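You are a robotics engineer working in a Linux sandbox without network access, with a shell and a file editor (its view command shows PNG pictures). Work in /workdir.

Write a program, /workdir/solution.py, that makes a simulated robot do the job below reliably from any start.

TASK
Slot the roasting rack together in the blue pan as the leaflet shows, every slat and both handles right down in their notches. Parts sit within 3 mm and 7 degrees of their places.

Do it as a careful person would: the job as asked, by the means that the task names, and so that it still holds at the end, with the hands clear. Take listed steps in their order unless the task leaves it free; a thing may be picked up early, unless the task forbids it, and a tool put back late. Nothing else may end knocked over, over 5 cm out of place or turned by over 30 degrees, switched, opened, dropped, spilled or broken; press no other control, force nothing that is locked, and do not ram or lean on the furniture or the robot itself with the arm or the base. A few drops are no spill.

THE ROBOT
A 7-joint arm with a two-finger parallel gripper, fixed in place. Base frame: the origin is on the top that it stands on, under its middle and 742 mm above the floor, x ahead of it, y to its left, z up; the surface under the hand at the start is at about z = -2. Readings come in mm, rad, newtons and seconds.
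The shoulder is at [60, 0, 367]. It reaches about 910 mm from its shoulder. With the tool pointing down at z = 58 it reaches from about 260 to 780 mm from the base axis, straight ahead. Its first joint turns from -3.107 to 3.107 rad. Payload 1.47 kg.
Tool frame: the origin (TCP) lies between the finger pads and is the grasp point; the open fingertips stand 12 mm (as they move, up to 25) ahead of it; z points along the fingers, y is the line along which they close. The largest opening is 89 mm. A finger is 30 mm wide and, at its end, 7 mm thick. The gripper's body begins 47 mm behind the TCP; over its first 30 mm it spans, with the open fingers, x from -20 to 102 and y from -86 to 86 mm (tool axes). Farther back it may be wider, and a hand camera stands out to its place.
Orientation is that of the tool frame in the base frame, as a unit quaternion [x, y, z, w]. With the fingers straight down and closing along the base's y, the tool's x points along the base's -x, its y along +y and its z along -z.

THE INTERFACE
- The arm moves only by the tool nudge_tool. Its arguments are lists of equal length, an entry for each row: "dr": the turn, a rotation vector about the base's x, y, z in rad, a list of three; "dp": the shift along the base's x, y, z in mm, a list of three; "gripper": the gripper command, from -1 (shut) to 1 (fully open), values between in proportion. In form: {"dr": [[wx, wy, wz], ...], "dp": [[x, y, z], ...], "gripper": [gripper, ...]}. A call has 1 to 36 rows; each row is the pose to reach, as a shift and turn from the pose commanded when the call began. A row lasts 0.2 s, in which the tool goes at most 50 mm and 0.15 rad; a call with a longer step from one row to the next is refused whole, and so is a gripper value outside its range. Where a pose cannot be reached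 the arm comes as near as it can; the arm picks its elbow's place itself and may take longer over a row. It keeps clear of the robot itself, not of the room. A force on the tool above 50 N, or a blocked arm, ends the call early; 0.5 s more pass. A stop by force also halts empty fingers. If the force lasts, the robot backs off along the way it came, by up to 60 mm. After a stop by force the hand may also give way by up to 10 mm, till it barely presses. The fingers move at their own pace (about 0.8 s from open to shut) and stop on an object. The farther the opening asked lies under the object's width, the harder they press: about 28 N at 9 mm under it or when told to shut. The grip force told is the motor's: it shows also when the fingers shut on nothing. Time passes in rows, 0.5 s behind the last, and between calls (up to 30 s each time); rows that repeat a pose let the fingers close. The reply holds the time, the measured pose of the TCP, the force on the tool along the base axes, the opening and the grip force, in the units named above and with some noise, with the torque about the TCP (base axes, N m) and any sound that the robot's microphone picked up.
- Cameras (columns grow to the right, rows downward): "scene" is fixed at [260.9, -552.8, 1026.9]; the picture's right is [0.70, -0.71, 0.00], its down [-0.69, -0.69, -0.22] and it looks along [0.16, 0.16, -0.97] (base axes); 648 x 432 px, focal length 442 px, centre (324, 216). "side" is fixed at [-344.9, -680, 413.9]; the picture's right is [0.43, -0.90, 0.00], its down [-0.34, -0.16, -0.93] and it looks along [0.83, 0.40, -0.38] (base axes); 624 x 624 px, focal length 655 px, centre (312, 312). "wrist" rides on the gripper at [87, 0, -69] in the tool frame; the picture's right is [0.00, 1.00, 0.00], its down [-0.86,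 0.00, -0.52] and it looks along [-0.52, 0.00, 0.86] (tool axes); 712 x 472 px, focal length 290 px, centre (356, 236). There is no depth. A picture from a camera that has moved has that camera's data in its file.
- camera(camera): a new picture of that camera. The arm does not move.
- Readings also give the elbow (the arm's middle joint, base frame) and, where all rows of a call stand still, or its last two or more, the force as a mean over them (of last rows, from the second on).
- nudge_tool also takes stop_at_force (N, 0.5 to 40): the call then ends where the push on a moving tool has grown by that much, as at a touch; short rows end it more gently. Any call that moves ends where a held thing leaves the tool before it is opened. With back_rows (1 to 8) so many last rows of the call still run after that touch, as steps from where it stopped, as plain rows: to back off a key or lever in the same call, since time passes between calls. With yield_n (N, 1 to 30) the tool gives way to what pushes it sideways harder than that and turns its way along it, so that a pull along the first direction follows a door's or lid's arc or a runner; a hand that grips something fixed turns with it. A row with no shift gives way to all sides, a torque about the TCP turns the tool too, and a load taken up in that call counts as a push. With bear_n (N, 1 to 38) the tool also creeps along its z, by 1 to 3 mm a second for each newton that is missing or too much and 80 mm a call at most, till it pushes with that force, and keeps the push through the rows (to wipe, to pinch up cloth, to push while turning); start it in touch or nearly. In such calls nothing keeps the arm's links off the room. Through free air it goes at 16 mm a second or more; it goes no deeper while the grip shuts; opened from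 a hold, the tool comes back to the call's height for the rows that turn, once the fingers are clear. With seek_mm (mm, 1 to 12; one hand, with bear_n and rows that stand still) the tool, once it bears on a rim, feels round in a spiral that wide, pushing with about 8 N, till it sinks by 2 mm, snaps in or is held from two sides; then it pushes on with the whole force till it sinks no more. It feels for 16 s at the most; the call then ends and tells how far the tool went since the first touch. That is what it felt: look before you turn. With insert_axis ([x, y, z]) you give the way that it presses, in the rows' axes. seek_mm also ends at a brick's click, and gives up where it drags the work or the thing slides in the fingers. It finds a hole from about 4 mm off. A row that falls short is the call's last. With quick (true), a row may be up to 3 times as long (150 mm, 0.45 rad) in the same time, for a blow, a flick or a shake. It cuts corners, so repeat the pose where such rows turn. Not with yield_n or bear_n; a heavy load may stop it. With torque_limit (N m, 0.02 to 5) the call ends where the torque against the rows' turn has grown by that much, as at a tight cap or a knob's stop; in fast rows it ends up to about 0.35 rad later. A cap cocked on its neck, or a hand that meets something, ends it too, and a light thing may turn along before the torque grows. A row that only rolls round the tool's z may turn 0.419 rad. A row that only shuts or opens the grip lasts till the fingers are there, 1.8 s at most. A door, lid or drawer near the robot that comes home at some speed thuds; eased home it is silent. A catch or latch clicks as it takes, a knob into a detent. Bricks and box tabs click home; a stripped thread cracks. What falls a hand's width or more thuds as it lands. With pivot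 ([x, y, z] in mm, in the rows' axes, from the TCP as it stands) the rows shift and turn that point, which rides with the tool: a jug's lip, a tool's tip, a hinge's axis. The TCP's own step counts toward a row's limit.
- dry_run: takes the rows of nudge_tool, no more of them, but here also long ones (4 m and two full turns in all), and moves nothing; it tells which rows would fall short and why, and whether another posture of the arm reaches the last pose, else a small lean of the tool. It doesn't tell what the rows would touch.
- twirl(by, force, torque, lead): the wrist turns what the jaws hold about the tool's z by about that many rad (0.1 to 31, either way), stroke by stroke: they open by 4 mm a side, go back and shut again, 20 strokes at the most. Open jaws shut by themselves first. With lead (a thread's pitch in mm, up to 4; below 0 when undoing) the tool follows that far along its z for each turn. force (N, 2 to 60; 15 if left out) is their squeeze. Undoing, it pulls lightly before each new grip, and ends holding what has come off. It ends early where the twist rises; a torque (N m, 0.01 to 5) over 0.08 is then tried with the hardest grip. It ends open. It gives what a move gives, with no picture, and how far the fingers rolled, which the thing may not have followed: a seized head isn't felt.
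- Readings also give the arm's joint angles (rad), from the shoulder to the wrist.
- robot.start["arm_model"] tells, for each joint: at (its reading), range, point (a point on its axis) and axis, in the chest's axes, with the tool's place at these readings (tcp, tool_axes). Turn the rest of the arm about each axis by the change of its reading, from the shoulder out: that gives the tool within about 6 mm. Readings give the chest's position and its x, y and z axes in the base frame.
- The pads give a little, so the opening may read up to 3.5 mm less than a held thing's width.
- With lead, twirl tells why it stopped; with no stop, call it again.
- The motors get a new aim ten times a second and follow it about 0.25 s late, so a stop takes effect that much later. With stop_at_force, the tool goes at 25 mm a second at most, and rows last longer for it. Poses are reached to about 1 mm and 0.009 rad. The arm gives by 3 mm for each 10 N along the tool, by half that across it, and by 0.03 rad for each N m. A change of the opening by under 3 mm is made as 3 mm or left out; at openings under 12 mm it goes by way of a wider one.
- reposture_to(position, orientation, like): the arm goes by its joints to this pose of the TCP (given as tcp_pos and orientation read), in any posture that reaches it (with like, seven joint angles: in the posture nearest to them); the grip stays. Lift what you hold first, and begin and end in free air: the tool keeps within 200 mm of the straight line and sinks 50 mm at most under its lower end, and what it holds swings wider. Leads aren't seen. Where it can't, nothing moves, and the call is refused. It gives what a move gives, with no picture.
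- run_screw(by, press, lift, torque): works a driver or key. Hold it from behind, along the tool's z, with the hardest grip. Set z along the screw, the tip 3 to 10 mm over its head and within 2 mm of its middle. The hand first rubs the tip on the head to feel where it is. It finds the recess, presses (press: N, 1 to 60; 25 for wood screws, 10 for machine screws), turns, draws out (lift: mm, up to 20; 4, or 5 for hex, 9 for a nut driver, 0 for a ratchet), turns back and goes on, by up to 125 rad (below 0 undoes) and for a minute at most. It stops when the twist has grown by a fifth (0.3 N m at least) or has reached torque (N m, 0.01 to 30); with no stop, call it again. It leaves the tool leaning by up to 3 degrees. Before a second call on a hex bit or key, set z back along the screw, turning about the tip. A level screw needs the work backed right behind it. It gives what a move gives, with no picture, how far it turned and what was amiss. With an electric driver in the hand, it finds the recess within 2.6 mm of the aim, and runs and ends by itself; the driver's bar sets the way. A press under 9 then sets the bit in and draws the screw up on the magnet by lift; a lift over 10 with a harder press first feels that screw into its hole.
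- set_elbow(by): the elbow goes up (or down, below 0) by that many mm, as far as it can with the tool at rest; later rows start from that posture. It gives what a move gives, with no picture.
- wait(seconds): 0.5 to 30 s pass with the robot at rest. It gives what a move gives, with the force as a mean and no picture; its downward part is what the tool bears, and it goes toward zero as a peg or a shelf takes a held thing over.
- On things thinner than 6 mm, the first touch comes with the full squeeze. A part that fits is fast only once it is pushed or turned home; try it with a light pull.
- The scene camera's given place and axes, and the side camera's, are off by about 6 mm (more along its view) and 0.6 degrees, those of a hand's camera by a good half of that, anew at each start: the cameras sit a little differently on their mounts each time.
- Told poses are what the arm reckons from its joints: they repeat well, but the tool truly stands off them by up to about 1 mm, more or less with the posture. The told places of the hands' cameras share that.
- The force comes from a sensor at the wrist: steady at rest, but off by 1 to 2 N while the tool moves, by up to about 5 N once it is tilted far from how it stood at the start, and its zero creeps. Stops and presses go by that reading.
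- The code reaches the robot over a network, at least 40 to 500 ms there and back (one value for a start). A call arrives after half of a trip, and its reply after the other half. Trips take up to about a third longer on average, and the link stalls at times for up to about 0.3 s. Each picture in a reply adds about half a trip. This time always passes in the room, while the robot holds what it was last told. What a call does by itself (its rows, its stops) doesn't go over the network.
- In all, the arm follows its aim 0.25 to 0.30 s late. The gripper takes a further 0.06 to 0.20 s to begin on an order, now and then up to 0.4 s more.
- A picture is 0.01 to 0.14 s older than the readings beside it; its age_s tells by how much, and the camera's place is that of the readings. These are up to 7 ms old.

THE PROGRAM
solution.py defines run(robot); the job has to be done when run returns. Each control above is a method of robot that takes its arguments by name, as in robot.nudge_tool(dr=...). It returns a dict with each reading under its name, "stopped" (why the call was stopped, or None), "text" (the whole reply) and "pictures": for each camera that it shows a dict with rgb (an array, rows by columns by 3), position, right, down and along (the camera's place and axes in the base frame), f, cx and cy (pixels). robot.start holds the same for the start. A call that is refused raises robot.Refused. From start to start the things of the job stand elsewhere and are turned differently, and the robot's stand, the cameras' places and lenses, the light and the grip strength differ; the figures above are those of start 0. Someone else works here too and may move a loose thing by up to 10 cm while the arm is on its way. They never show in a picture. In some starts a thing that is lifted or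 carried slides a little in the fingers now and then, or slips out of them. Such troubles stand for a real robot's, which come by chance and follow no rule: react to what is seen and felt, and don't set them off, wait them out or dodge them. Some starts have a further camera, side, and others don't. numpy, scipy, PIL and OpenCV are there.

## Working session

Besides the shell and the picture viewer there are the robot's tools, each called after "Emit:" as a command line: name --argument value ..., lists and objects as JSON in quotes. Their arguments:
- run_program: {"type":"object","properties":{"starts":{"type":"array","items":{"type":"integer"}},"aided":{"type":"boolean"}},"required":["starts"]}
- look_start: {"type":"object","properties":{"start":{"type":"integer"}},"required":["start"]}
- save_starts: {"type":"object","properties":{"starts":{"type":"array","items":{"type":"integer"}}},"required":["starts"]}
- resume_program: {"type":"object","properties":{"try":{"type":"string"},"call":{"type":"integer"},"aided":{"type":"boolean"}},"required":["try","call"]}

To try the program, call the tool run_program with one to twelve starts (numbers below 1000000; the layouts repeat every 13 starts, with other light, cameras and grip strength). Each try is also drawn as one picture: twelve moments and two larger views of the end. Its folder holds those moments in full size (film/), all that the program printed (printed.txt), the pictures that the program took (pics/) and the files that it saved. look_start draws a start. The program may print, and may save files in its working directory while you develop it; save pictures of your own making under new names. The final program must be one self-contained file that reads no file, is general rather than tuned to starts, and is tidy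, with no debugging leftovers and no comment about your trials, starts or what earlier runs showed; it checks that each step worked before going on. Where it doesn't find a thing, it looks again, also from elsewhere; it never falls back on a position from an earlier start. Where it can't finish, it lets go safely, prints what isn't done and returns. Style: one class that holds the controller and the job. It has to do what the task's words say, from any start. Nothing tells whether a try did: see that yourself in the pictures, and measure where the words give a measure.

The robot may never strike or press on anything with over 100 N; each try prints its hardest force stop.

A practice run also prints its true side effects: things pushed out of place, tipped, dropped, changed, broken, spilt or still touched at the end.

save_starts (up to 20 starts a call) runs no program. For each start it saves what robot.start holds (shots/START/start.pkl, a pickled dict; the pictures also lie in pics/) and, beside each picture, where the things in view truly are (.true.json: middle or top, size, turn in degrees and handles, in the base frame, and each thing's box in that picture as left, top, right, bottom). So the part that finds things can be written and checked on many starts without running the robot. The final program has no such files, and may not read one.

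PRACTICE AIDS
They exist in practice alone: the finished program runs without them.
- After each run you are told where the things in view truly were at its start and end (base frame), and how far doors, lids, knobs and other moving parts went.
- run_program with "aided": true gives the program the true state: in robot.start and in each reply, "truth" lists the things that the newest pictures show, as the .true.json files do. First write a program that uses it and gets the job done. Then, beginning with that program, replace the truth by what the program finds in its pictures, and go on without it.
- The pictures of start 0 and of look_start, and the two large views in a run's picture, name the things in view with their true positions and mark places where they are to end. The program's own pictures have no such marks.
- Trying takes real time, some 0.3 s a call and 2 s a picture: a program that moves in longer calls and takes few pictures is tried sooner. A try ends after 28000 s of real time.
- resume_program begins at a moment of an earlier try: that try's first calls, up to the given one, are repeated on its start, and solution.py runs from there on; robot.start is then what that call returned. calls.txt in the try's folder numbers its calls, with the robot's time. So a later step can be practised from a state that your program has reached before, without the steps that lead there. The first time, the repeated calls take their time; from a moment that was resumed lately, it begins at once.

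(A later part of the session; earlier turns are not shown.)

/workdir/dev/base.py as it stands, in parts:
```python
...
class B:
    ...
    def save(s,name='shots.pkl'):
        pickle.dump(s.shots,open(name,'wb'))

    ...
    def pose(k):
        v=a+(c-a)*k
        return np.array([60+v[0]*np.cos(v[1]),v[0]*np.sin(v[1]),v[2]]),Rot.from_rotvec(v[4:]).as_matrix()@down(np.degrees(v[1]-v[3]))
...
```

```bash
cd /workdir; cut -c1-170 runs/003_start2/printed.txt | head -36; cat > dev/sheet.py <<'EOF'
import pickle,sys,cv2,numpy as np
def sheet(ims,cols,name,scale=1):
    ims=[np.ascontiguousarray(i) for i in ims]
    h=max(i.shape[0] for i in ims); w=max(i.shape[1] for i in ims)
    ims=[np.pad(i,((0,h-i.shape[0]),(0,w-i.shape[1]),(0,0))) for i in ims]
    while len(ims)%cols: ims.append(ims[0]*0)
    im=np.vstack([np.hstack(ims[i:i+cols]) for i in range(0,len(ims),cols)])
    if scale!=1: im=cv2.resize(im,None,fx=scale,fy=scale,interpolation=cv2.INTER_CUBIC if scale>1 else cv2.INTER_AREA)
    cv2.imwrite(name,im[:,:,::-1])
EOF
python3 -c "
import sys;sys.path.insert(0,'dev')
from sheet import *
S=pickle.load(open('runs/003_start2/shots.pkl','rb'))
print([(i,s['tag']) for i,s in enumerate(S)])
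sheet([s['pic']['rgb'] for s in S if s['tag']=='leaf'][:7],3,'v/a.png')
"
```

```text
tr [ 300. -360.  320.] err [-0.3  0.  -0.3] [0.   0.11 0.11] F [-0.4, 0.2, -0.2] q [-0.963, -0.112, -0.017, 2.185, -0.005, 1.07, -0.981] t 5.4 None
tr [ 122.  -361.   274.2] err [-0.29  0.    0.47] [ 0.25 -0.18  0.06] F [-0.2, -0.1, -0.2] q [-1.152, -0.157, -0.024, 2.382, -0.443, 1.134, -0.942] t 7.4 None
tr [  22.  -470.   264.2] err [-0.29 -0.1   0.27] [-0.14  0.07 -0.09] F [-0.3, 0.1, 0.1] q [-1.283, 0.115, -0.195, 2.129, -0.497, 1.002, -1.183] t 9.2 None
tr [  22.  -361.   264.2] err [0.21 0.2  0.37] [-0.11  0.07  0.02] F [-0.2, 0.3, 0.3] q [-1.312, -0.236, -0.126, 2.506, -0.557, 1.009, -1.1] t 10.8 None
tr [  22.  -250.   264.2] err [0.41 0.2  0.07] [-0.22  0.07  0.05] F [-0.5, -0.1, 0.2] q [-1.478, -0.686, 0.108, 2.847, -0.412, 1.091, -1.183] t 12.7 None
tr [  77.  -280.   189.2] err [ 0.81 -0.2  -0.43] [-0.11  0.18  0.02] F [-0.5, 0.1, -0.2] q [-1.463, -0.286, 0.229, 2.787, -0.482, 0.838, -0.887] t 14.2 None
tr [  77.  -361.   174.2] err [-0.29  0.   -0.23] [-0.02  0.07 -0.11] F [-0.5, 0.1, -0.2] q [-1.513, 0.017, 0.187, 2.531, -0.611, 0.808, -0.848] t 15.5 None
tr [  77.  -470.   174.2] err [-0.49 -0.2  -0.33] [-0.02  0.07 -0.11] F [-0.3, 0.2, -0.1] q [-1.569, 0.314, 0.206, 2.138, -0.646, 0.902, -0.909] t 17.2 None
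tr [ 325. -334.  200.] err [ 0.5  0.5 -0.1] [-0.11 -0.11 -0.11] F [-0.1, 0.0, -0.3] q [-1.361, 0.061, 0.463, 2.381, -0.04, 0.705, -0.867] t 19.7 None
tr [ 325. -334.  160.] err [-0.4 -0.5  0.1] [-0.21 -0.03 -0.28] F [0.0, 0.1, 0.0] q [-1.408, 0.096, 0.485, 2.567, 0.403, 0.304, -1.054] t 21.1 None
tr [ 325. -334.  160.] err [ 0.3 -0.2  0.1] [-0.23 -0.01 -0.01] F [0.1, -0.1, -0.3] q [-0.96, 0.106, 0.098, 2.51, -0.567, 0.429, 1.461] t 24.4 None
tr [ 325. -334.  160.] err [ 0.4 -0.1 -0.2] [-0.    0.05 -0.13] F [-0.2, -0.1, 0.1] q [-0.915, 0.278, 0.08, 2.189, -0.213, 0.906, 2.702] t 27.7 None
tr [ 417.1 -253.9   65. ] err [0.09 0.3  0.2 ] [ 0.11 -0.01  0.11] F [0.1, -0.1, 0.2] q [-1.253, 0.546, 0.564, 2.309, -0.689, 0.45, 0.124] t 33.2 None
tr [ 368.7 -448.    65. ] err [-0.43 -0.44 -0.1 ] [ 0.11 -0.01 -0.14] F [0.2, -0.2, -0.1] q [-1.48, 0.773, 0.538, 1.888, -0.625, 0.654, -0.312] t 35.3 None
tr [ 232.9 -414.1   65. ] err [ 0.41 -0.2   0.  ] [ 0.    0.   -0.01] F [0.0, -0.2, 0.1] q [-1.784, 0.564, 0.546, 2.272, -0.667, 0.464, -0.45] t 37.3 None
tr [ 393.  -433.4   65. ] err [-0.07 -0.    0.3 ] [ 0.14 -0.18  0.03] F [-0.1, -0.5, -0.2] q [-1.154, 0.696, 0.243, 1.902, -0.283, 0.576, 1.087] t 40.6 None
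tr [ 431.7 -278.1   65. ] err [ 0.12 -0.05 -0.2 ] [ 0.07 -0.09  0.1 ] F [0.0, -0.4, -0.2] q [-0.923, 0.518, 0.25, 2.244, -0.309, 0.408, 1.395] t 42.4 None
tr [ 325. -334.  160.] err [ 0.1 -0.5 -0.1] [ 0.08 -0.08 -0.  ] F [0.0, 0.0, -0.1] q [-1.307, 0.166, 0.4, 2.4, -0.112, 0.592, 0.752] t 44.1 None
tr [ 275. -620.  160.] err [-0.4 -0.3 -0.2] [ 0.16  0.   -0.08] F [0.1, -0.1, -0.4] q [-1.398, 0.841, 0.236, 1.312, -0.206, 1.012, 0.442] t 46.6 None
tr [ 300. -620.  160.] err [-0.2  0.2  0.7] [ 0.    0.11 -0.11] F [-0.2, -0.1, -0.5] q [-1.538, 0.932, 0.531, 1.243, -0.478, 1.089, -0.963] t 50.0 None
tr [ 330. -570.   80.] err [ 0.3 -0.2  0.3] [0.12 0.11 0.07] F [0.0, -0.4, -0.4] q [-1.503, 0.956, 0.499, 1.457, -0.539, 0.869, -0.742] t 51.6 None
tr [ 277.4 -529.6   93.6] err [-0.42 -0.44 -0.28] [ 0.14  0.12 -0.15] F [-0.1, -0.6, -0.3] q [-1.484, 0.628, 0.274, 2.023, -1.604, 0.295, -1.257] t 54.9 None
tr [ 357.4 -549.6   83.6] err [-0.12 -0.24  0.22] [ 0.06  0.04 -0.13] F [0.2, -0.7, -0.2] q [-1.395, 0.78, 0.361, 1.82, -1.454, 0.44, -1.351] t 57.0 None
tr [ 335. -250.  200.] err [-0.9 -0.2 -0.1] [0.11 0.23 0.  ] F [-0.2, -0.3, -0.2] q [-1.564, -0.162, 0.834, 2.567, 0.187, 0.696, -0.88] t 60.5 None
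tr [380. -27. 200.] err [ 0.1 -0.3  0.4] [0.11 0.23 0.  ] F [0.5, -0.3, -0.1] q [-1.091, -0.522, 1.054, 2.702, 0.632, 0.827, -0.562] t 63.3 None
tr [335. -60. 200.] err [ 0.4 -0.6  0.4] [ 0.  0. -0.] F [0.3, -0.1, -0.1] q [-1.257, -0.867, 1.11, 2.796, 0.904, 1.056, 0.67] t 66.6 None
tr [ 335.  -150.2  113.7] err [-0.2  -0.54  0.46] [-0.   -0.16 -0.04] F [0.1, 0.1, -0.5] q [-1.703, 0.354, 0.941, 2.531, 0.14, 0.764, 0.712] t 68.5 None
tr [ 410.  -130.2  108.7] err [ 0.3  -0.44 -0.04] [-0.08 -0.08 -0.02] F [-0.1, 0.0, -0.2] q [-1.447, 0.501, 0.857, 2.374, 0.082, 0.733, 0.904] t 69.9 None
tr [335. -60. 200.] err [ 0.  -0.6 -0.1] [ 0.   -0.16 -0.16] F [-0.1, 0.0, -0.1] q [-1.15, -0.75, 1.016, 2.817, 0.792, 0.951, 0.763] t 71.6 None
tr [335.  60. 200.] err [0.1 0.2 0.3] [-0.16 -0.16  0.08] F [0.0, -0.5, -0.4] q [-0.346, -0.525, 0.627, 2.852, 0.429, 0.773, -1.672] t 77.0 None
tr [337.   99.  133.1] err [ 0.4  -0.3   0.33] [ 0.08  0.17 -0.24] F [-0.2, -0.7, 0.0] q [-1.215, -0.506, 1.958, 2.552, -0.073, 0.864, -0.829] t 78.9 None
tr [337.   79.   83.1] err [ 0.2  -0.1   0.33] [ 0.08  0.17 -0.24] F [0.2, -0.3, -0.1] q [-1.405, -0.632, 2.159, 2.58, 0.021, 0.684, -0.869] t 80.2 None
tr [400.   79.   83.1] err [ 0.5  -0.5   0.03] [ 0.08  0.17 -0.24] F [0.0, -0.3, -0.3] q [-1.599, -0.73, 2.21, 2.405, 0.031, 0.707, -0.976] t 81.6 None
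tr [335. 120. 200.] err [-0.1 -0.1  0.3] [ 0.24 -0.08  0.16] F [-0.1, -0.1, 0.0] q [-0.272, -0.473, 0.738, 2.791, 0.461, 0.764, -1.508] t 83.6 None
tr [400. 100. 100.] err [ 0.1 -0.5 -0.4] [0. 0. 0.] F [-0.1, -0.2, -0.1] q [-0.602, 0.246, 0.792, 2.644, -0.506, 0.367, 0.653] t 86.8 None
tr [400. 110.  28.] err [ 0.   0.  -0.3] [0.   0.11 0.11] F [-0.2, -0.3, -0.2] q [-0.26, 0.517, 0.394, 2.525, -0.97, 0.234, 1.044] t 88.0 None
[(0, 'leaf'), (1, 'leaf'), (2, 'leaf'), (3, 'leaf'), (4, 'leaf'), (5, 'leaf'), (6, 'leaf'), (7, 'pan'), (8, 'pan'), (9, 'pan'), (10, 'block'), (11, 'block'), (12, 'block'), (13, 'block'), (14, 'block'), (15, 'slats'), (16, 'slats'), (17, 'slats'), (18, 'slats'), (19, 'slats'), (20, 'plates'), (21, 'plates'), (22, 'plates'), (23, 'plates'), (24, 'plates'), (25, 'plates'), (26, 'plates'), (27, 'plates'), (28, 'closed')]
```

View /workdir/v/a.png

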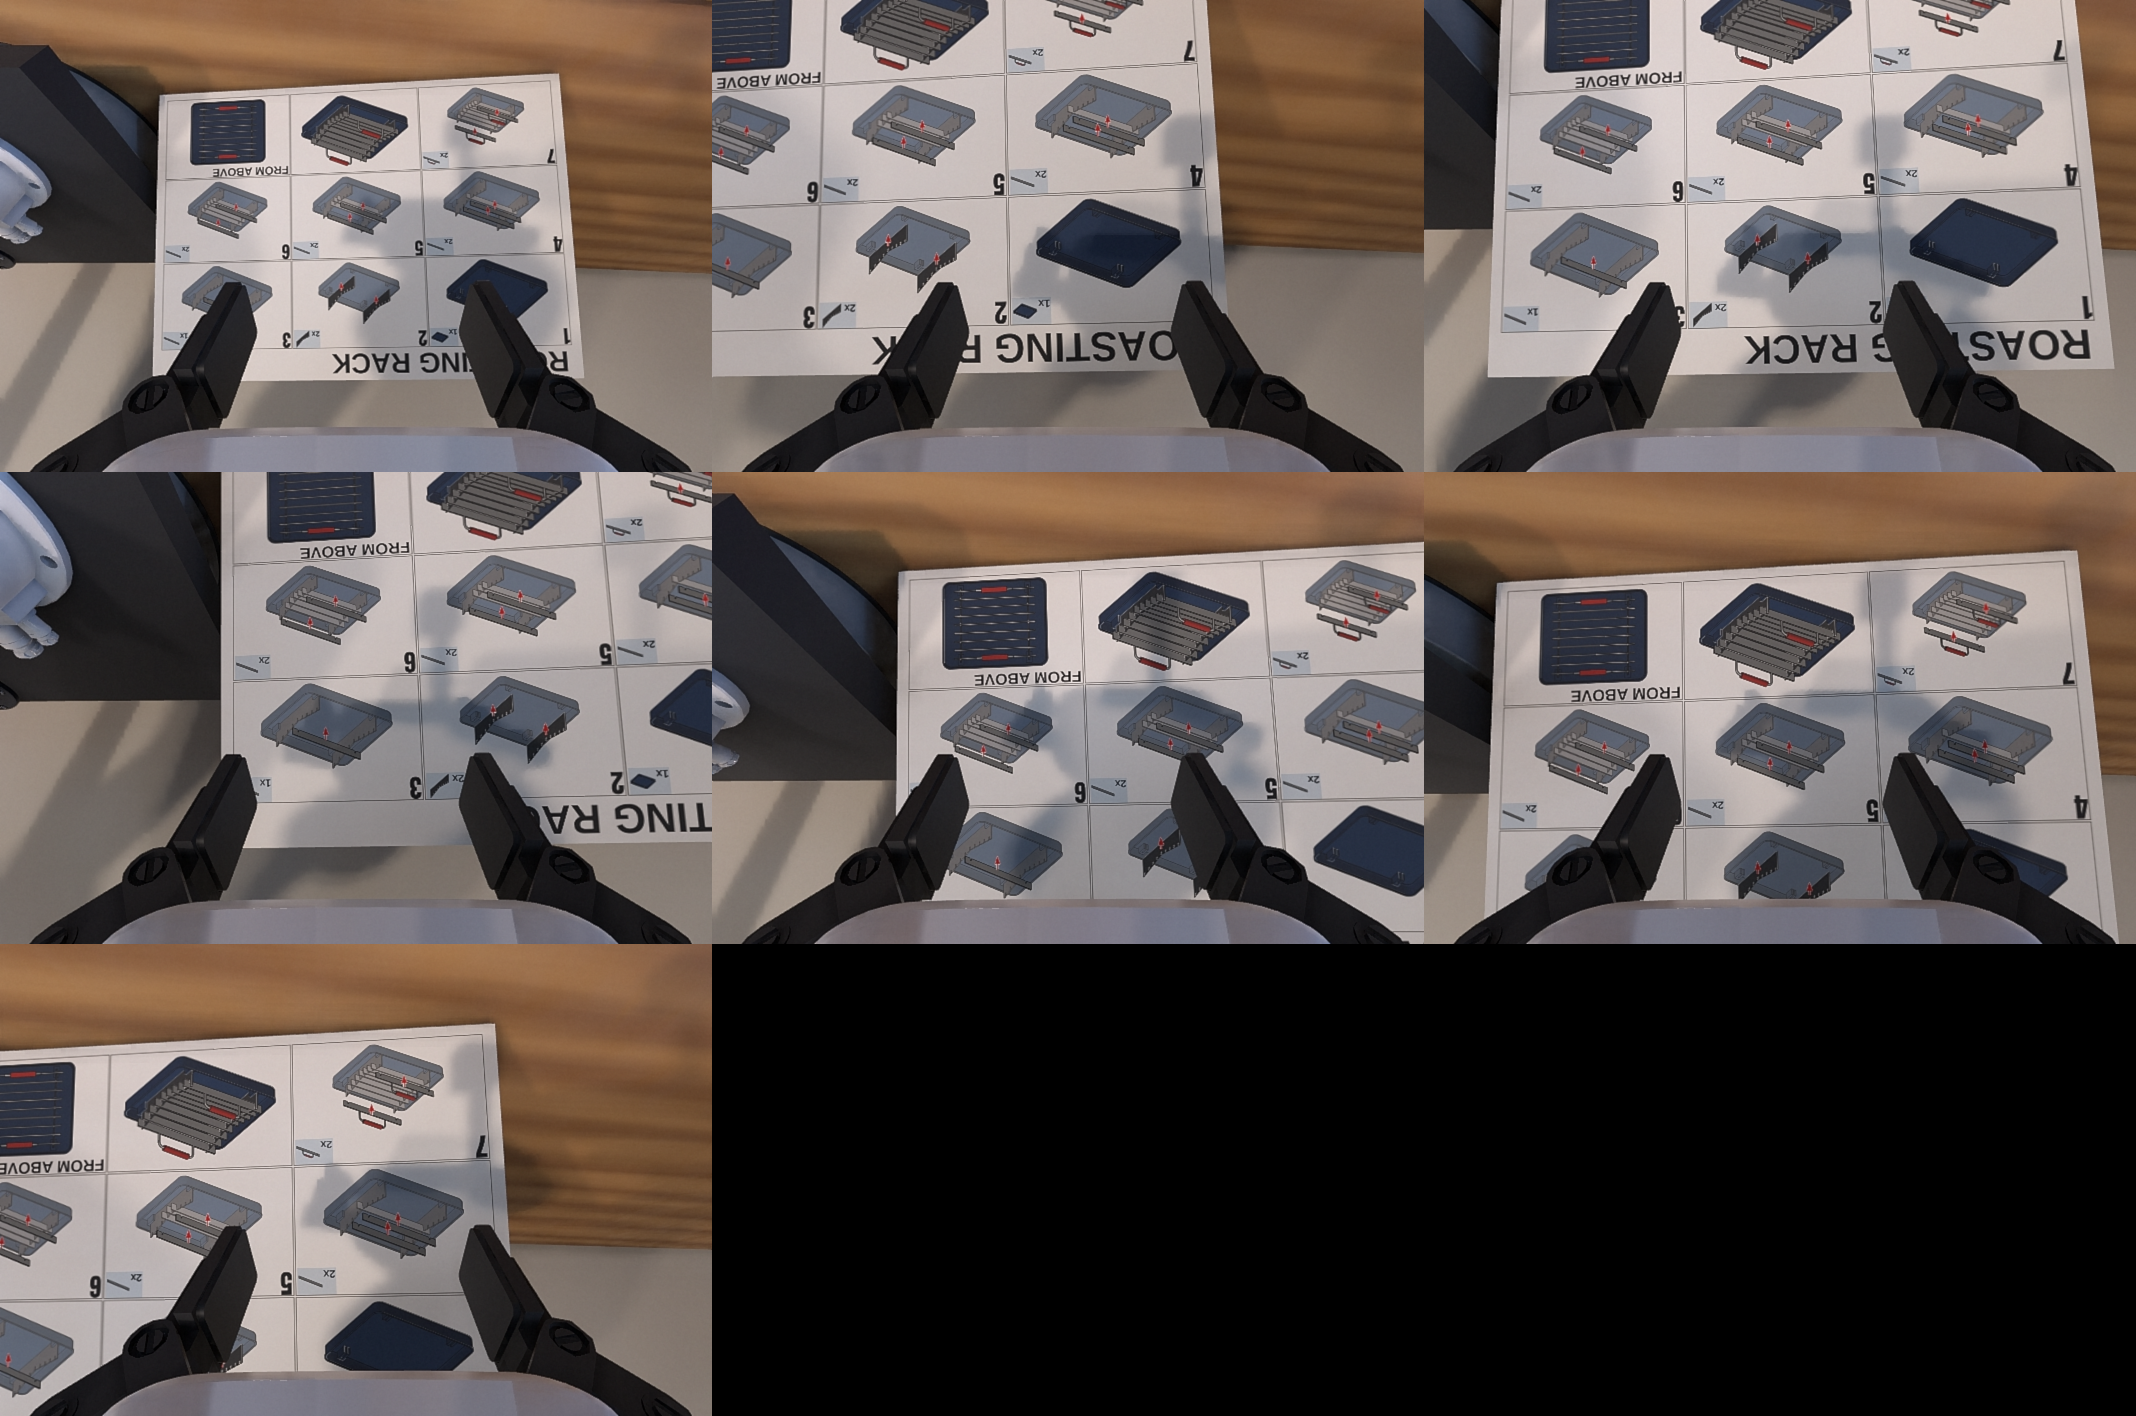

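```bash
cd /workdir; python3 -c "
import sys;sys.path.insert(0,'dev')
from sheet import *
S=pickle.load(open('runs/003_start2/shots.pkl','rb'))
sheet([S[i]['pic']['rgb'] for i in (7,8,10,13,15,16,17,19,20)],3,'v/a.png',0.9)
sheet([S[i]['pic']['rgb'] for i in (22,23,26,28)],2,'v/b.png',1.2)
"
```

```text
(no output)
```

View /workdir/v/a.png

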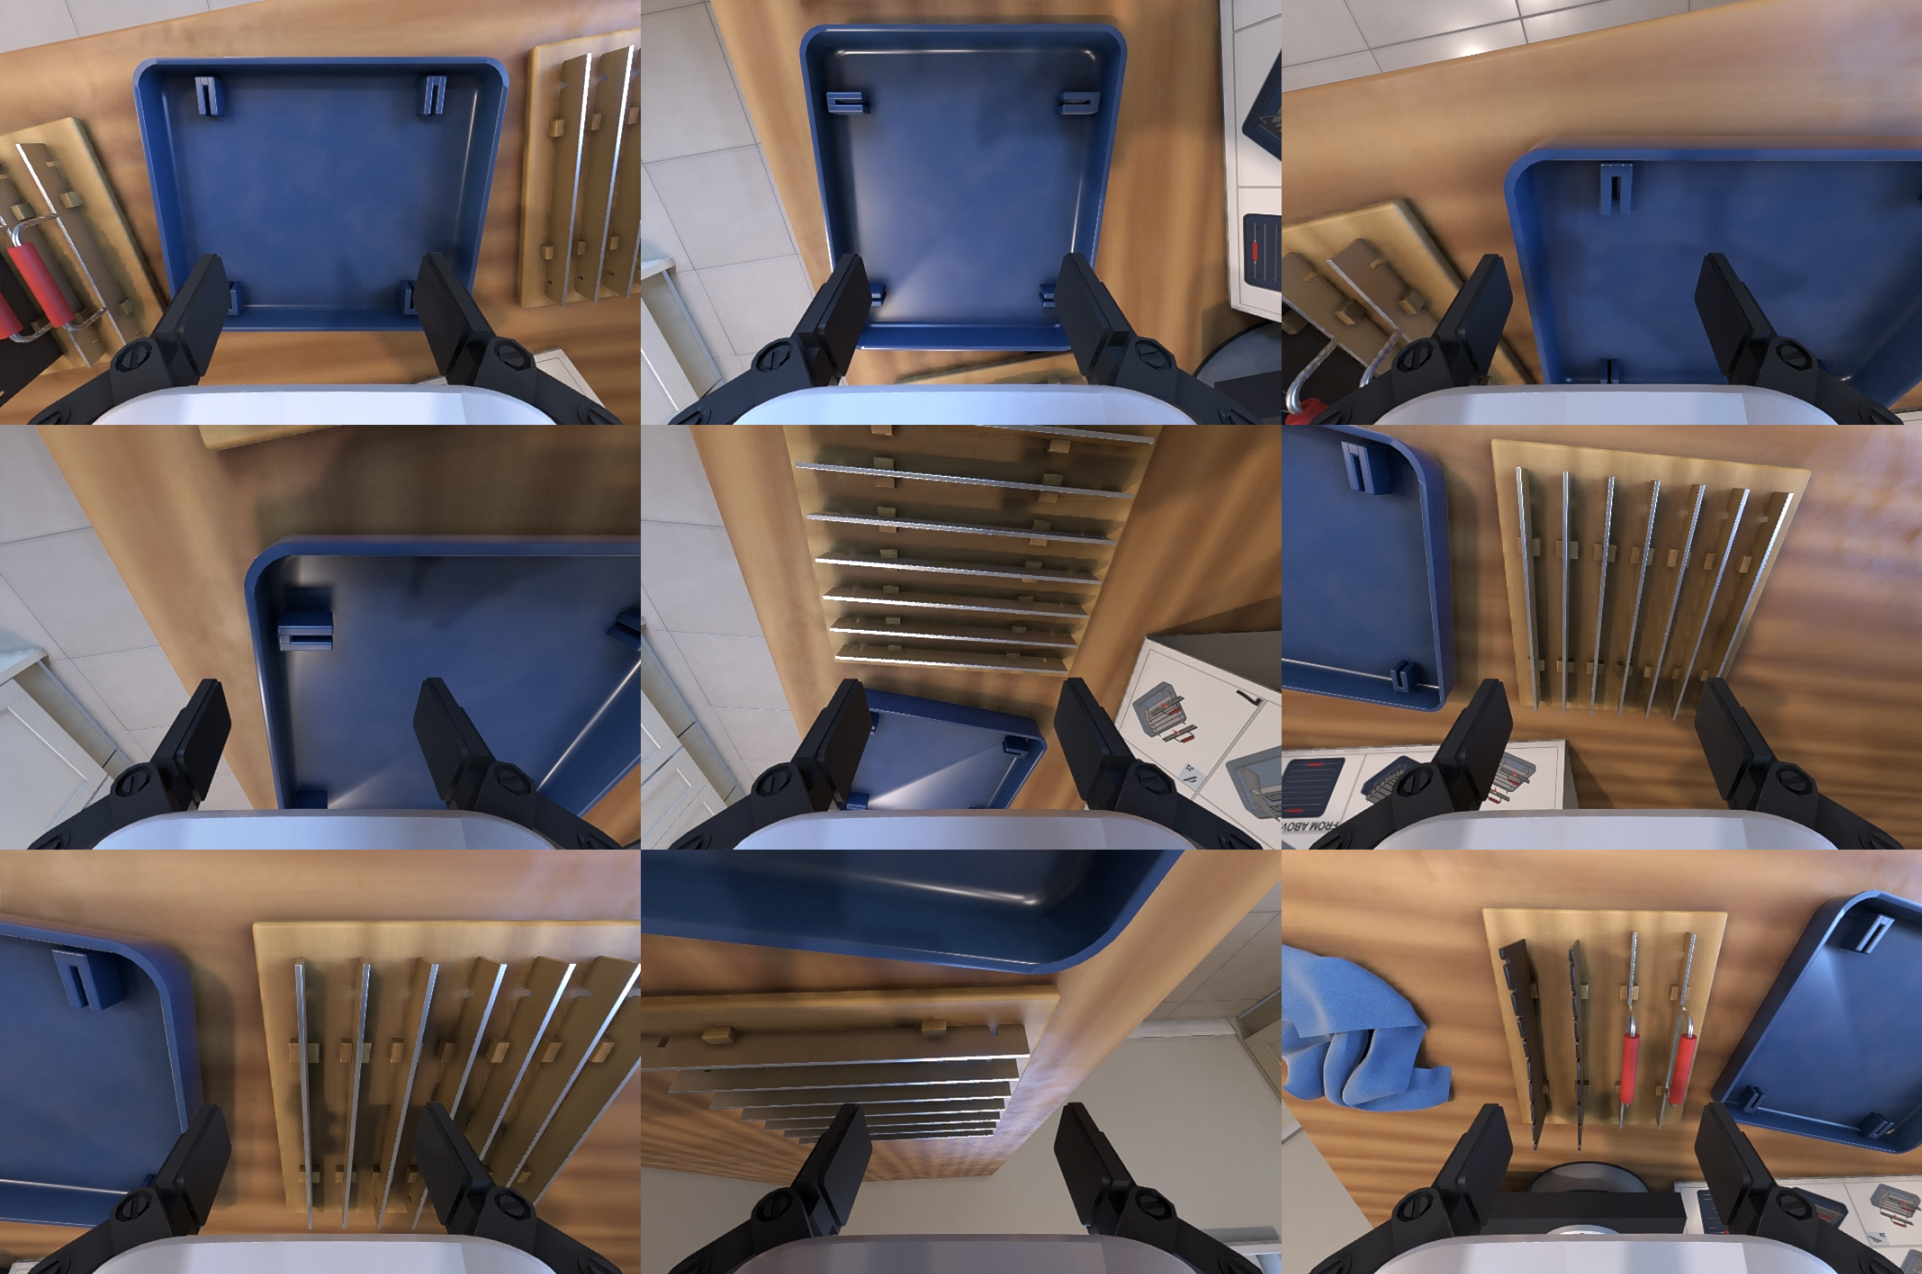

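View /workdir/v/b.png

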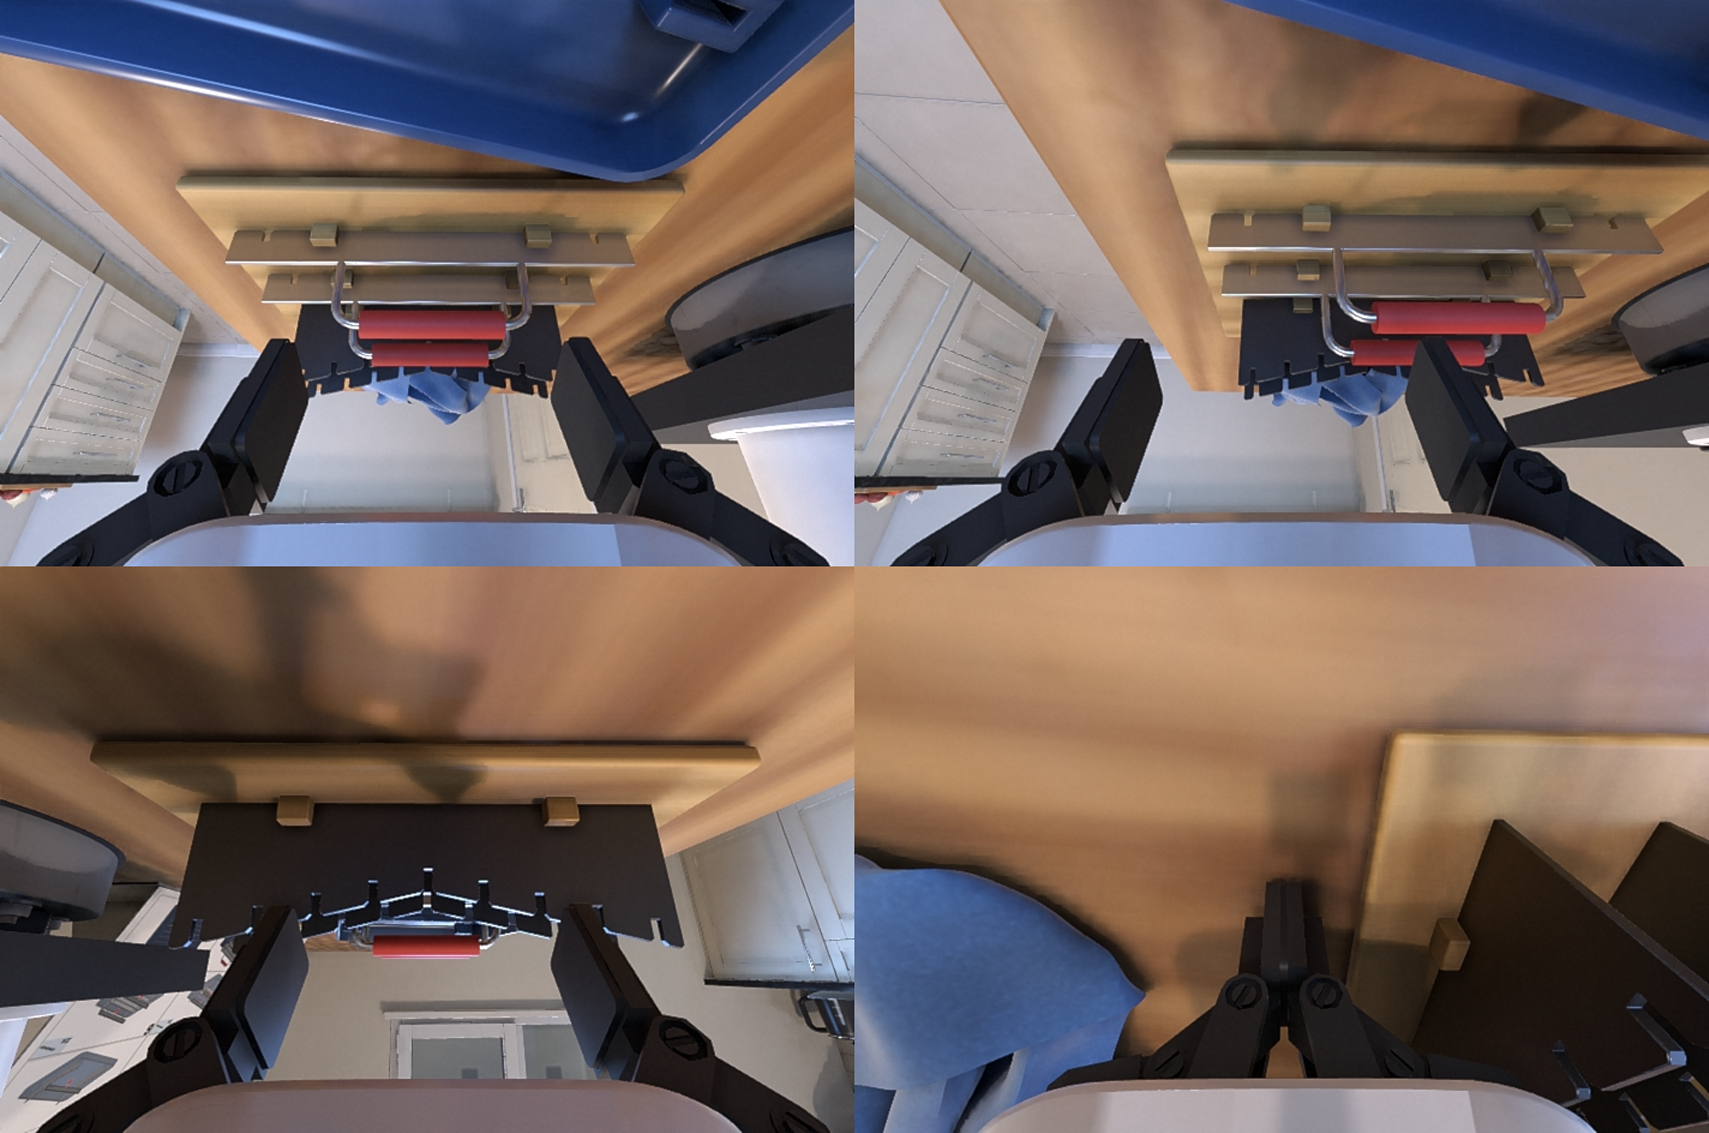

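```bash
cd /workdir
cat > dev/cal1.py <<'EOF'
import pickle,numpy as np,cv2
from scipy.optimize import least_squares
from scipy.spatial.transform import Rotation as Rot
np.set_printoptions(suppress=True,precision=3,linewidth=160)
S=pickle.load(open('runs/003_start2/shots.pkl','rb'))
def cam(s): 
    p=s['pic']; return np.array(p['position']),Rot.from_matrix(np.column_stack([p['right'],p['down'],p['along']])).as_matrix()
L=[]
for s in S:
    c,R=cam(s); Rt=Rot.from_quat(s['last']['orientation']).as_matrix()
    L.append(np.r_[Rt.T@(c-s['last']['tcp_pos']),(Rt.T@R).ravel()])
print(np.mean(L,0),np.std(L,0)); print({k:v for k,v in S[0]['pic'].items() if k!='rgb'}); print(S[0]['o']['taken'])
sift=cv2.SIFT_create(contrastThreshold=0.015)
mask=np.full((472,712),255,np.uint8); mask[420:]=0; mask[275:,150:265]=0; mask[275:,450:570]=0; mask[365:,:240]=0; mask[365:,480:]=0
F=[sift.detectAndCompute(cv2.cvtColor(s['pic']['rgb'],cv2.COLOR_RGB2GRAY),mask) for s in S]
def rays(i,uv,x):
    c,R=cam(S[i]); n=(uv-[356+x[7],236+x[8]])/(289.6*(1+x[6])); n=n*(1+x[9]*(n**2).sum(1,keepdims=True))
    d=np.c_[n,np.ones(len(n))]@(R@Rot.from_rotvec(x[3:6]).as_matrix()).T
    return c+R@x[:3],d
def epi(i,j,a,b,x):
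    c1,d1=rays(i,a,x); c2,d2=rays(j,b,x); t=c2-c1
    n1=np.cross(t,d1); n2=np.cross(t,d2)
    return 289.6*(n1*d2).sum(1)/np.sqrt((n1**2).sum(1)+(n2**2).sum(1))
M=[]
for i in range(len(S)):
    for j in range(i):
        m=cv2.BFMatcher().knnMatch(F[i][1],F[j][1],k=2); m=[a for a,b in m if a.distance<0.65*b.distance]
        if len(m)<12: continue
        a=np.array([F[i][0][k.queryIdx].pt for k in m])+.25; b=np.array([F[j][0][k.trainIdx].pt for k in m])+.25
        ok=abs(epi(i,j,a,b,np.zeros(10)))<12
        if ok.sum()>8: M.append((i,j,a[ok],b[ok]))
print([(i,j,len(a)) for i,j,a,b in M])
for free in ([0,1,2,3,4,5],[0,1,2,3,4,5,6,9],list(range(10))):
    def f(y):
        x=np.zeros(10); x[free]=y
        return np.concatenate([epi(*m,x) for m in M])
    r=least_squares(f,np.zeros(len(free)),loss='cauchy',f_scale=0.3,x_scale='jac')
    print(np.round(r.x,4),np.median(abs(r.fun)),r.cost, np.sqrt(np.diag(np.linalg.inv(r.jac.T@r.jac)))*0.3)
EOF
python3 dev/cal1.py
```

```text
[ 87.124  -0.677 -67.686   0.001  -0.856  -0.517   1.      0.001   0.001   0.     -0.517   0.856] [0.132 0.262 0.219 0.001 0.001 0.001 0.    0.001 0.001 0.001 0.001 0.001]
{'position': array([ 229.2, -360.2,  299.6]), 'right': array([ 0.002, -1.   , -0.004]), 'down': array([-0.561, -0.005,  0.828]), 'along': array([-0.828,  0.001, -0.561]), 'f': 289.6, 'cx': 356.0, 'cy': 236.0, 'age_s': 0.035}

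[(1, 0, 120), (2, 0, 143), (2, 1, 261), (3, 0, 127), (3, 1, 237), (3, 2, 210), (4, 0, 82), (4, 1, 149), (4, 2, 166), (4, 3, 135), (5, 0, 117), (5, 1, 118), (5, 2, 162), (5, 3, 132), (5, 4, 172), (6, 0, 99), (6, 1, 204), (6, 2, 178), (6, 3, 124), (6, 4, 165), (6, 5, 184), (14, 13, 13), (17, 16, 10), (19, 18, 12), (21, 8, 9), (23, 22, 48), (26, 25, 32), (27, 25, 22), (27, 26, 31)]
[ -2.074  23.71  -44.701   0.004  -0.006   0.008] 0.1480295453953993 128.21636237457506 [3.026 3.021 3.694 0.    0.    0.   ]
[ -1.219  27.271 -47.024   0.004  -0.006   0.008  -0.002  -0.   ] 0.1487027297606334 127.77405485778554 [3.253 3.368 3.76  0.    0.    0.    0.001 0.   ]
[ -2.66   50.976 -82.186   0.003  -0.005   0.008  -0.004   0.66    1.035  -0.   ] 0.1469351866655757 126.92102503586497 [3.132 6.263 8.78  0.    0.    0.    0.001 0.186 0.244 0.   ]
```

```bash
cd /workdir; cat > dev/geo.py <<'EOF'
import pickle,numpy as np,cv2
from scipy.optimize import least_squares
from scipy.ndimage import map_coordinates, gaussian_filter1d
from scipy.spatial.transform import Rotation as Rot
from sheet import sheet
np.set_printoptions(suppress=True,precision=3,linewidth=160)
def cam(p,cal):
    R=Rot.from_matrix(np.column_stack([p['right'],p['down'],p['along']])).as_matrix()
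    return np.array(p['position'])+R@cal[:3],R@Rot.from_rotvec(cal[3:6]).as_matrix()
def proj(p,cal,P):
    c,R=cam(p,cal); q=(P-c)@R; z=np.maximum(q[...,2:],1)
    return q[...,:2]/z*p['f']+[p['cx']-.5,p['cy']-.5]
def T(pose,P):
    c,s=np.cos(pose[3]),np.sin(pose[3]); return np.asarray(P,float)@np.array([[c,s,0],[-s,c,0],[0,0,1]])+pose[:3]
def rect(p,cal,o,u,v,ur,vr,sc,grid=10):
    U,V=np.meshgrid(np.arange(ur[0],ur[1],1/sc),np.arange(vr[1],vr[0],-1/sc))
    P=np.array(o)+U[...,None]*np.array(u)+V[...,None]*np.array(v)
    uv=proj(p,cal,P).astype(np.float32)
    im=cv2.remap(p['rgb'],uv[...,0],uv[...,1],cv2.INTER_CUBIC)
    im=(255*(im/255.)**0.7).astype(np.uint8)
    if grid:
        for a in np.arange(np.ceil(ur[0]/grid)*grid,ur[1],grid):
            cv2.putText(im,'%g'%a,(int((a-ur[0])*sc)-8,10),0,0.35,(255,255,0),1)
            for b in np.arange(np.ceil(vr[0]/grid)*grid,vr[1],grid):
                cv2.circle(im,(int(round((a-ur[0])*sc)),int(round((vr[1]-b)*sc))),1,(0,255,0),-1)
                cv2.putText(im,'%g'%b,(0,int((vr[1]-b)*sc)+3),0,0.35,(255,255,0),1)
    return im
EOF
cat > dev/cal2.py <<'EOF'
from geo import *
S=pickle.load(open('runs/003_start2/shots.pkl','rb'))
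mask=np.full((472,712),1,np.uint8); mask[420:]=0; mask[275:,150:265]=0; mask[275:,450:570]=0; mask[365:,:240]=0; mask[365:,480:]=0
def pts(L,W):
    t=np.linspace(-1,1,25); P=[];N=[]
    for s in (-1,1):
        P+=[np.c_[t*118,t*0+s*W/2,t*0+36],np.c_[t*0+s*L/2,t*95,t*0+36]]; N+=[np.tile([0,s,0],(25,1)),np.tile([s,0,0],(25,1))]
    return np.vstack(P),np.vstack(N)
x=np.r_[0,0,0,.004,-.006,.008,325,-334,0,np.radians(76),290,245]
for it,rng in enumerate((14,8,4,3)):
    obs=[]
    for i in (7,8,9,10,11,12,13,14,16,17,20,21):
        p=S[i]['pic']; im=p['rgb'].astype(float); ch=im[...,0]-im[...,2]
        P,N=pts(*x[10:12]); Pw=T(x[6:10],P); Nw=T(x[6:10],P+N)-Pw; Tw=np.cross(Nw,[0,0,1])
        c,_=cam(p,x); uv=proj(p,x,Pw); t=proj(p,x,Pw+Tw)-uv; n=np.c_[t[:,1],-t[:,0]]; n/=np.linalg.norm(n,axis=1,keepdims=True)+1e-9
        n*=np.sign((n*(proj(p,x,Pw+Nw)-uv)).sum(1))[:,None]
        ok=(((c-Pw)*Nw).sum(1)<-5)&(uv>8).all(1)&(uv<[704,464]).all(1)
        for k in np.where(ok)[0]:
            if not mask[int(uv[k,1]),int(uv[k,0])]: continue
            s=np.arange(-rng-3,rng+3.01,.25); q=uv[k]+s[:,None]*n[k]
            g=gaussian_filter1d(map_coordinates(ch,[q[:,1],q[:,0]],order=1,mode='nearest'),4,order=1); j=np.argmax(g)
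            if 8<j<len(s)-8: obs.append((i,k,*(uv[k]+n[k]*(s[j]+.25*.5*(g[j-1]-g[j+1])/(g[j-1]-2*g[j]+g[j+1]))),*n[k]))
    obs=np.array(obs)
    def f(x):
        Pw=T(x[6:10],pts(*x[10:12])[0]); r=[]
        for i in np.unique(obs[:,0]).astype(int):
            o=obs[obs[:,0]==i]; r.append(((proj(S[i]['pic'],x,Pw[o[:,1].astype(int)])-o[:,2:4])*o[:,4:6]).sum(1))
        return np.concatenate(r+[x[:3]/10,[(x[8]-0)*3]])
    r=least_squares(f,x,loss='soft_l1',f_scale=.3,x_scale='jac'); x=r.x
    print(len(obs),x,np.degrees(x[9]),np.median(abs(r.fun)))
print(np.sqrt(np.diag(np.linalg.inv(r.jac.T@r.jac)))*.3)
for i in np.unique(obs[:,0]): 
    m=obs[:,0]==i; print(i,[ (int(k),round(float(np.median(r.fun[:len(obs)][m&(obs[:,1]//25==k)])),2)) for k in np.unique(obs[m,1]//25)])
np.save('dev/x2.npy',x)
EOF
PYTHONPATH=dev python3 dev/cal2.py
cat > dev/t.py <<'EOF'
from geo import *
S=pickle.load(open('runs/003_start2/shots.pkl','rb')); x=np.load('dev/x2.npy')
a=np.radians(179); u=[np.cos(a),np.sin(a),0]
ims=[rect(S[i]['pic'],x,[337,48+1.5,12],u,[0,0,1],(-118,118),(-5,72),7) for i in (26,27)]
ims+=[rect(S[i]['pic'],x,[334,-102-1.5,12],u,[0,0,1],(-118,118),(-5,72),7) for i in (23,)]
sheet(ims,1,'v/a.png')
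EOF
PYTHONPATH=dev python3 dev/t.py
```

```text
Traceback (most recent call last):
  File "/workdir/dev/cal2.py", line 1, in <module>
    from geo import *
  File "/workdir/dev/geo.py", line 1, in <module>
    import pickle,numpy as np,cv2
ModuleNotFoundError: No module named 'cv2'
Traceback (most recent call last):
  File "/workdir/dev/t.py", line 1, in <module>
    from geo import *
  File "/workdir/dev/geo.py", line 1, in <module>
    import pickle,numpy as np,cv2
ModuleNotFoundError: No module named 'cv2'
```

View /workdir/v/a.png

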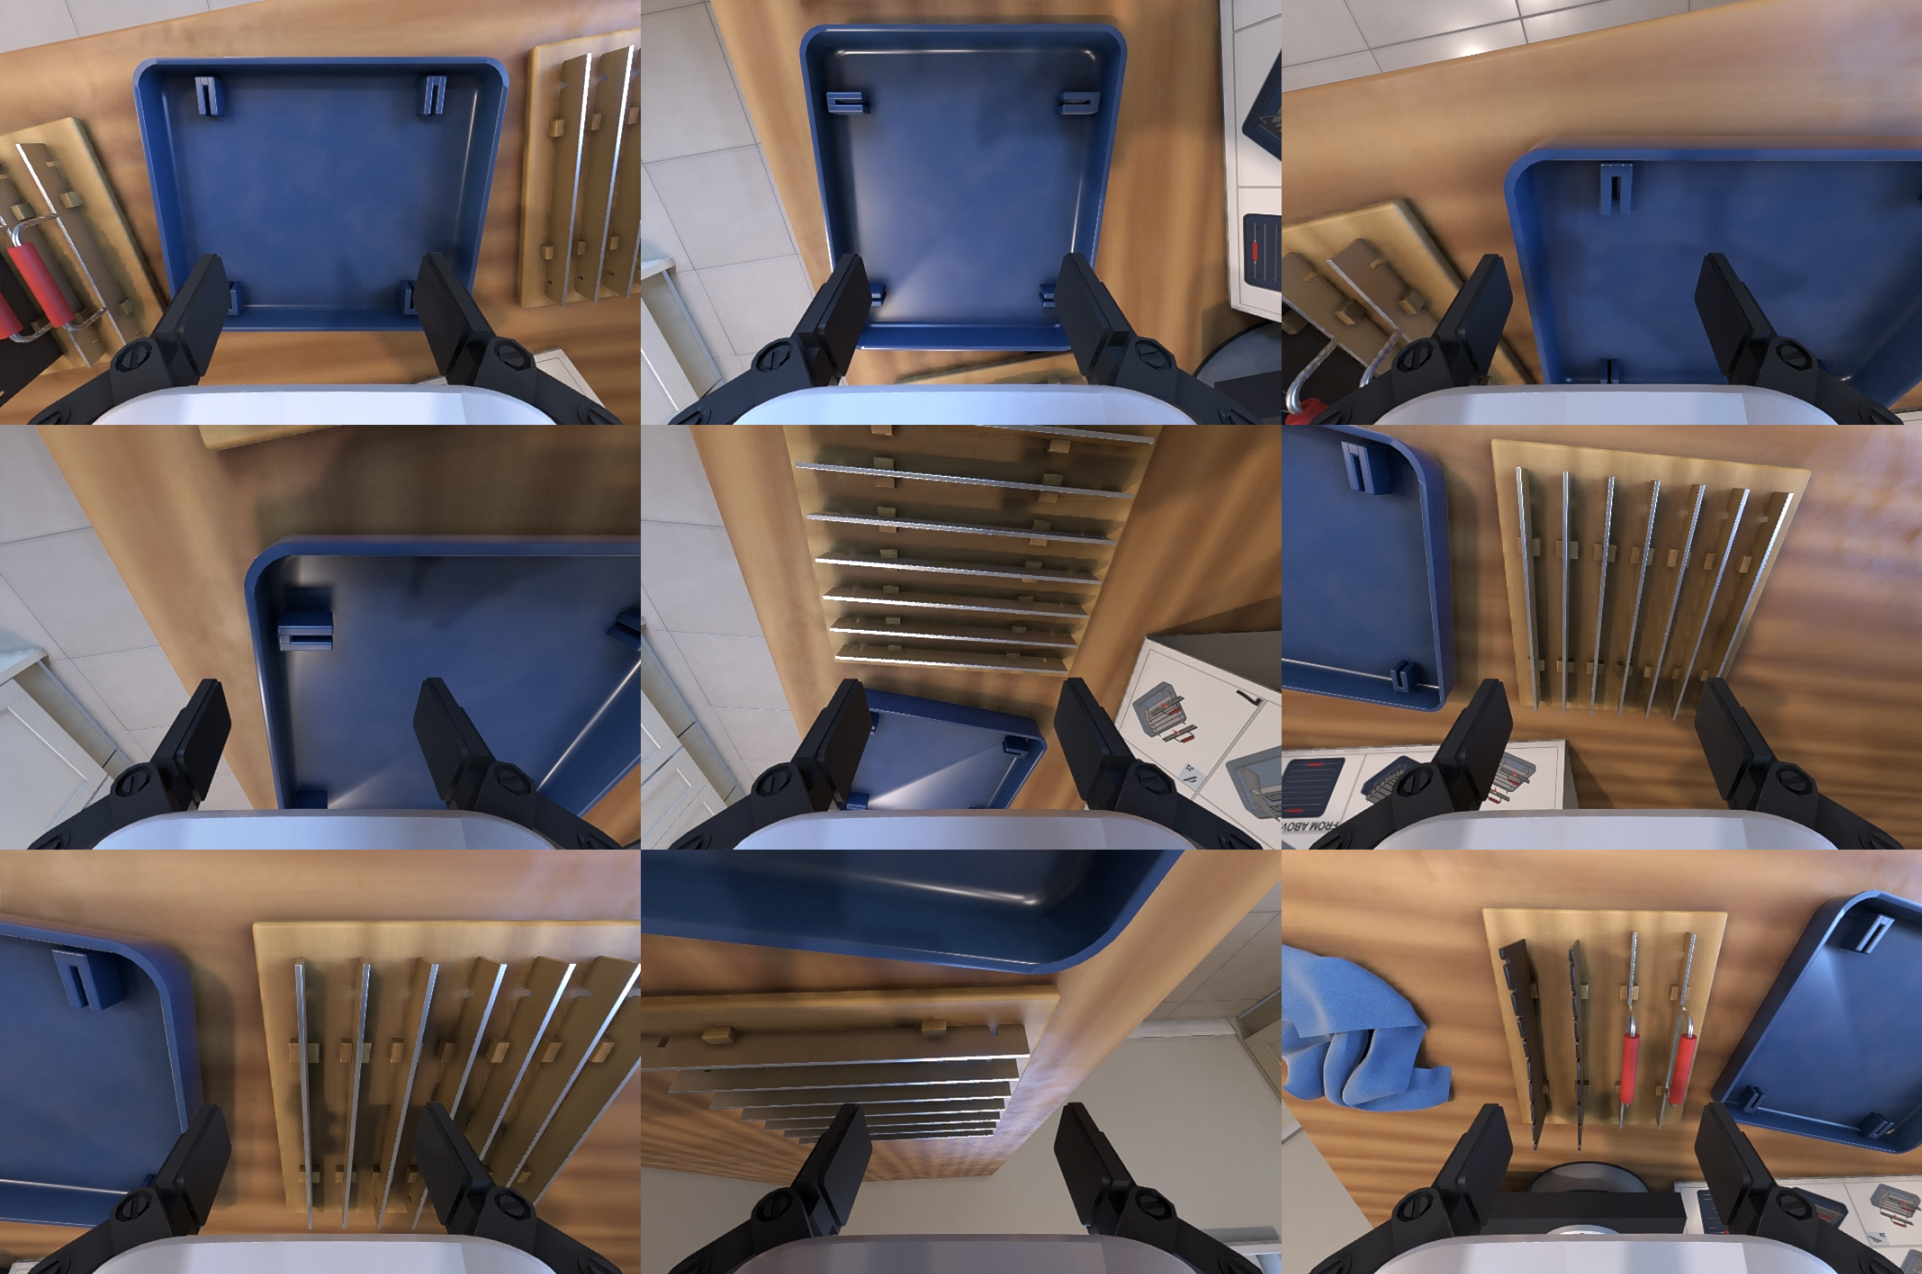

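```bash
cd /workdir; python3 dev/cal2.py && python3 dev/t.py
```

```text
335 [   0.482    3.745   -9.555    0.004   -0.004    0.007  325.215 -333.882   -0.392    1.318  294.43   249.266] 75.54222694913358 0.11356695262864702
366 [   0.442    3.638   -9.45     0.003   -0.005    0.008  325.21  -333.902   -0.405    1.318  294.222  249.164] 75.54233812961364 0.1123490456557173
367 [   0.441    3.638   -9.444    0.003   -0.004    0.008  325.211 -333.904   -0.404    1.318  294.21   249.157] 75.54229554286609 0.11229442446709076
367 [   0.441    3.638   -9.444    0.003   -0.004    0.008  325.211 -333.904   -0.404    1.318  294.21   249.157] 75.54228639259888 0.11216072218656063
[0.051 0.139 0.246 0.    0.    0.    0.024 0.023 0.223 0.    0.122 0.109]
7.0 [(0, 0.12), (1, 0.07), (2, 0.15), (3, 0.0)]
8.0 [(0, 0.01), (1, -0.06), (2, -0.05), (3, -0.28)]
9.0 [(0, -0.15), (1, 0.06), (2, -0.07), (3, 0.09)]
10.0 [(3, 0.0)]
11.0 [(1, 0.13)]
12.0 [(1, -0.11), (2, 0.03)]
13.0 [(0, -0.09)]
14.0 [(0, -0.03), (3, -0.02)]
16.0 [(2, 0.06)]
20.0 [(0, 0.01), (2, 0.26)]
```

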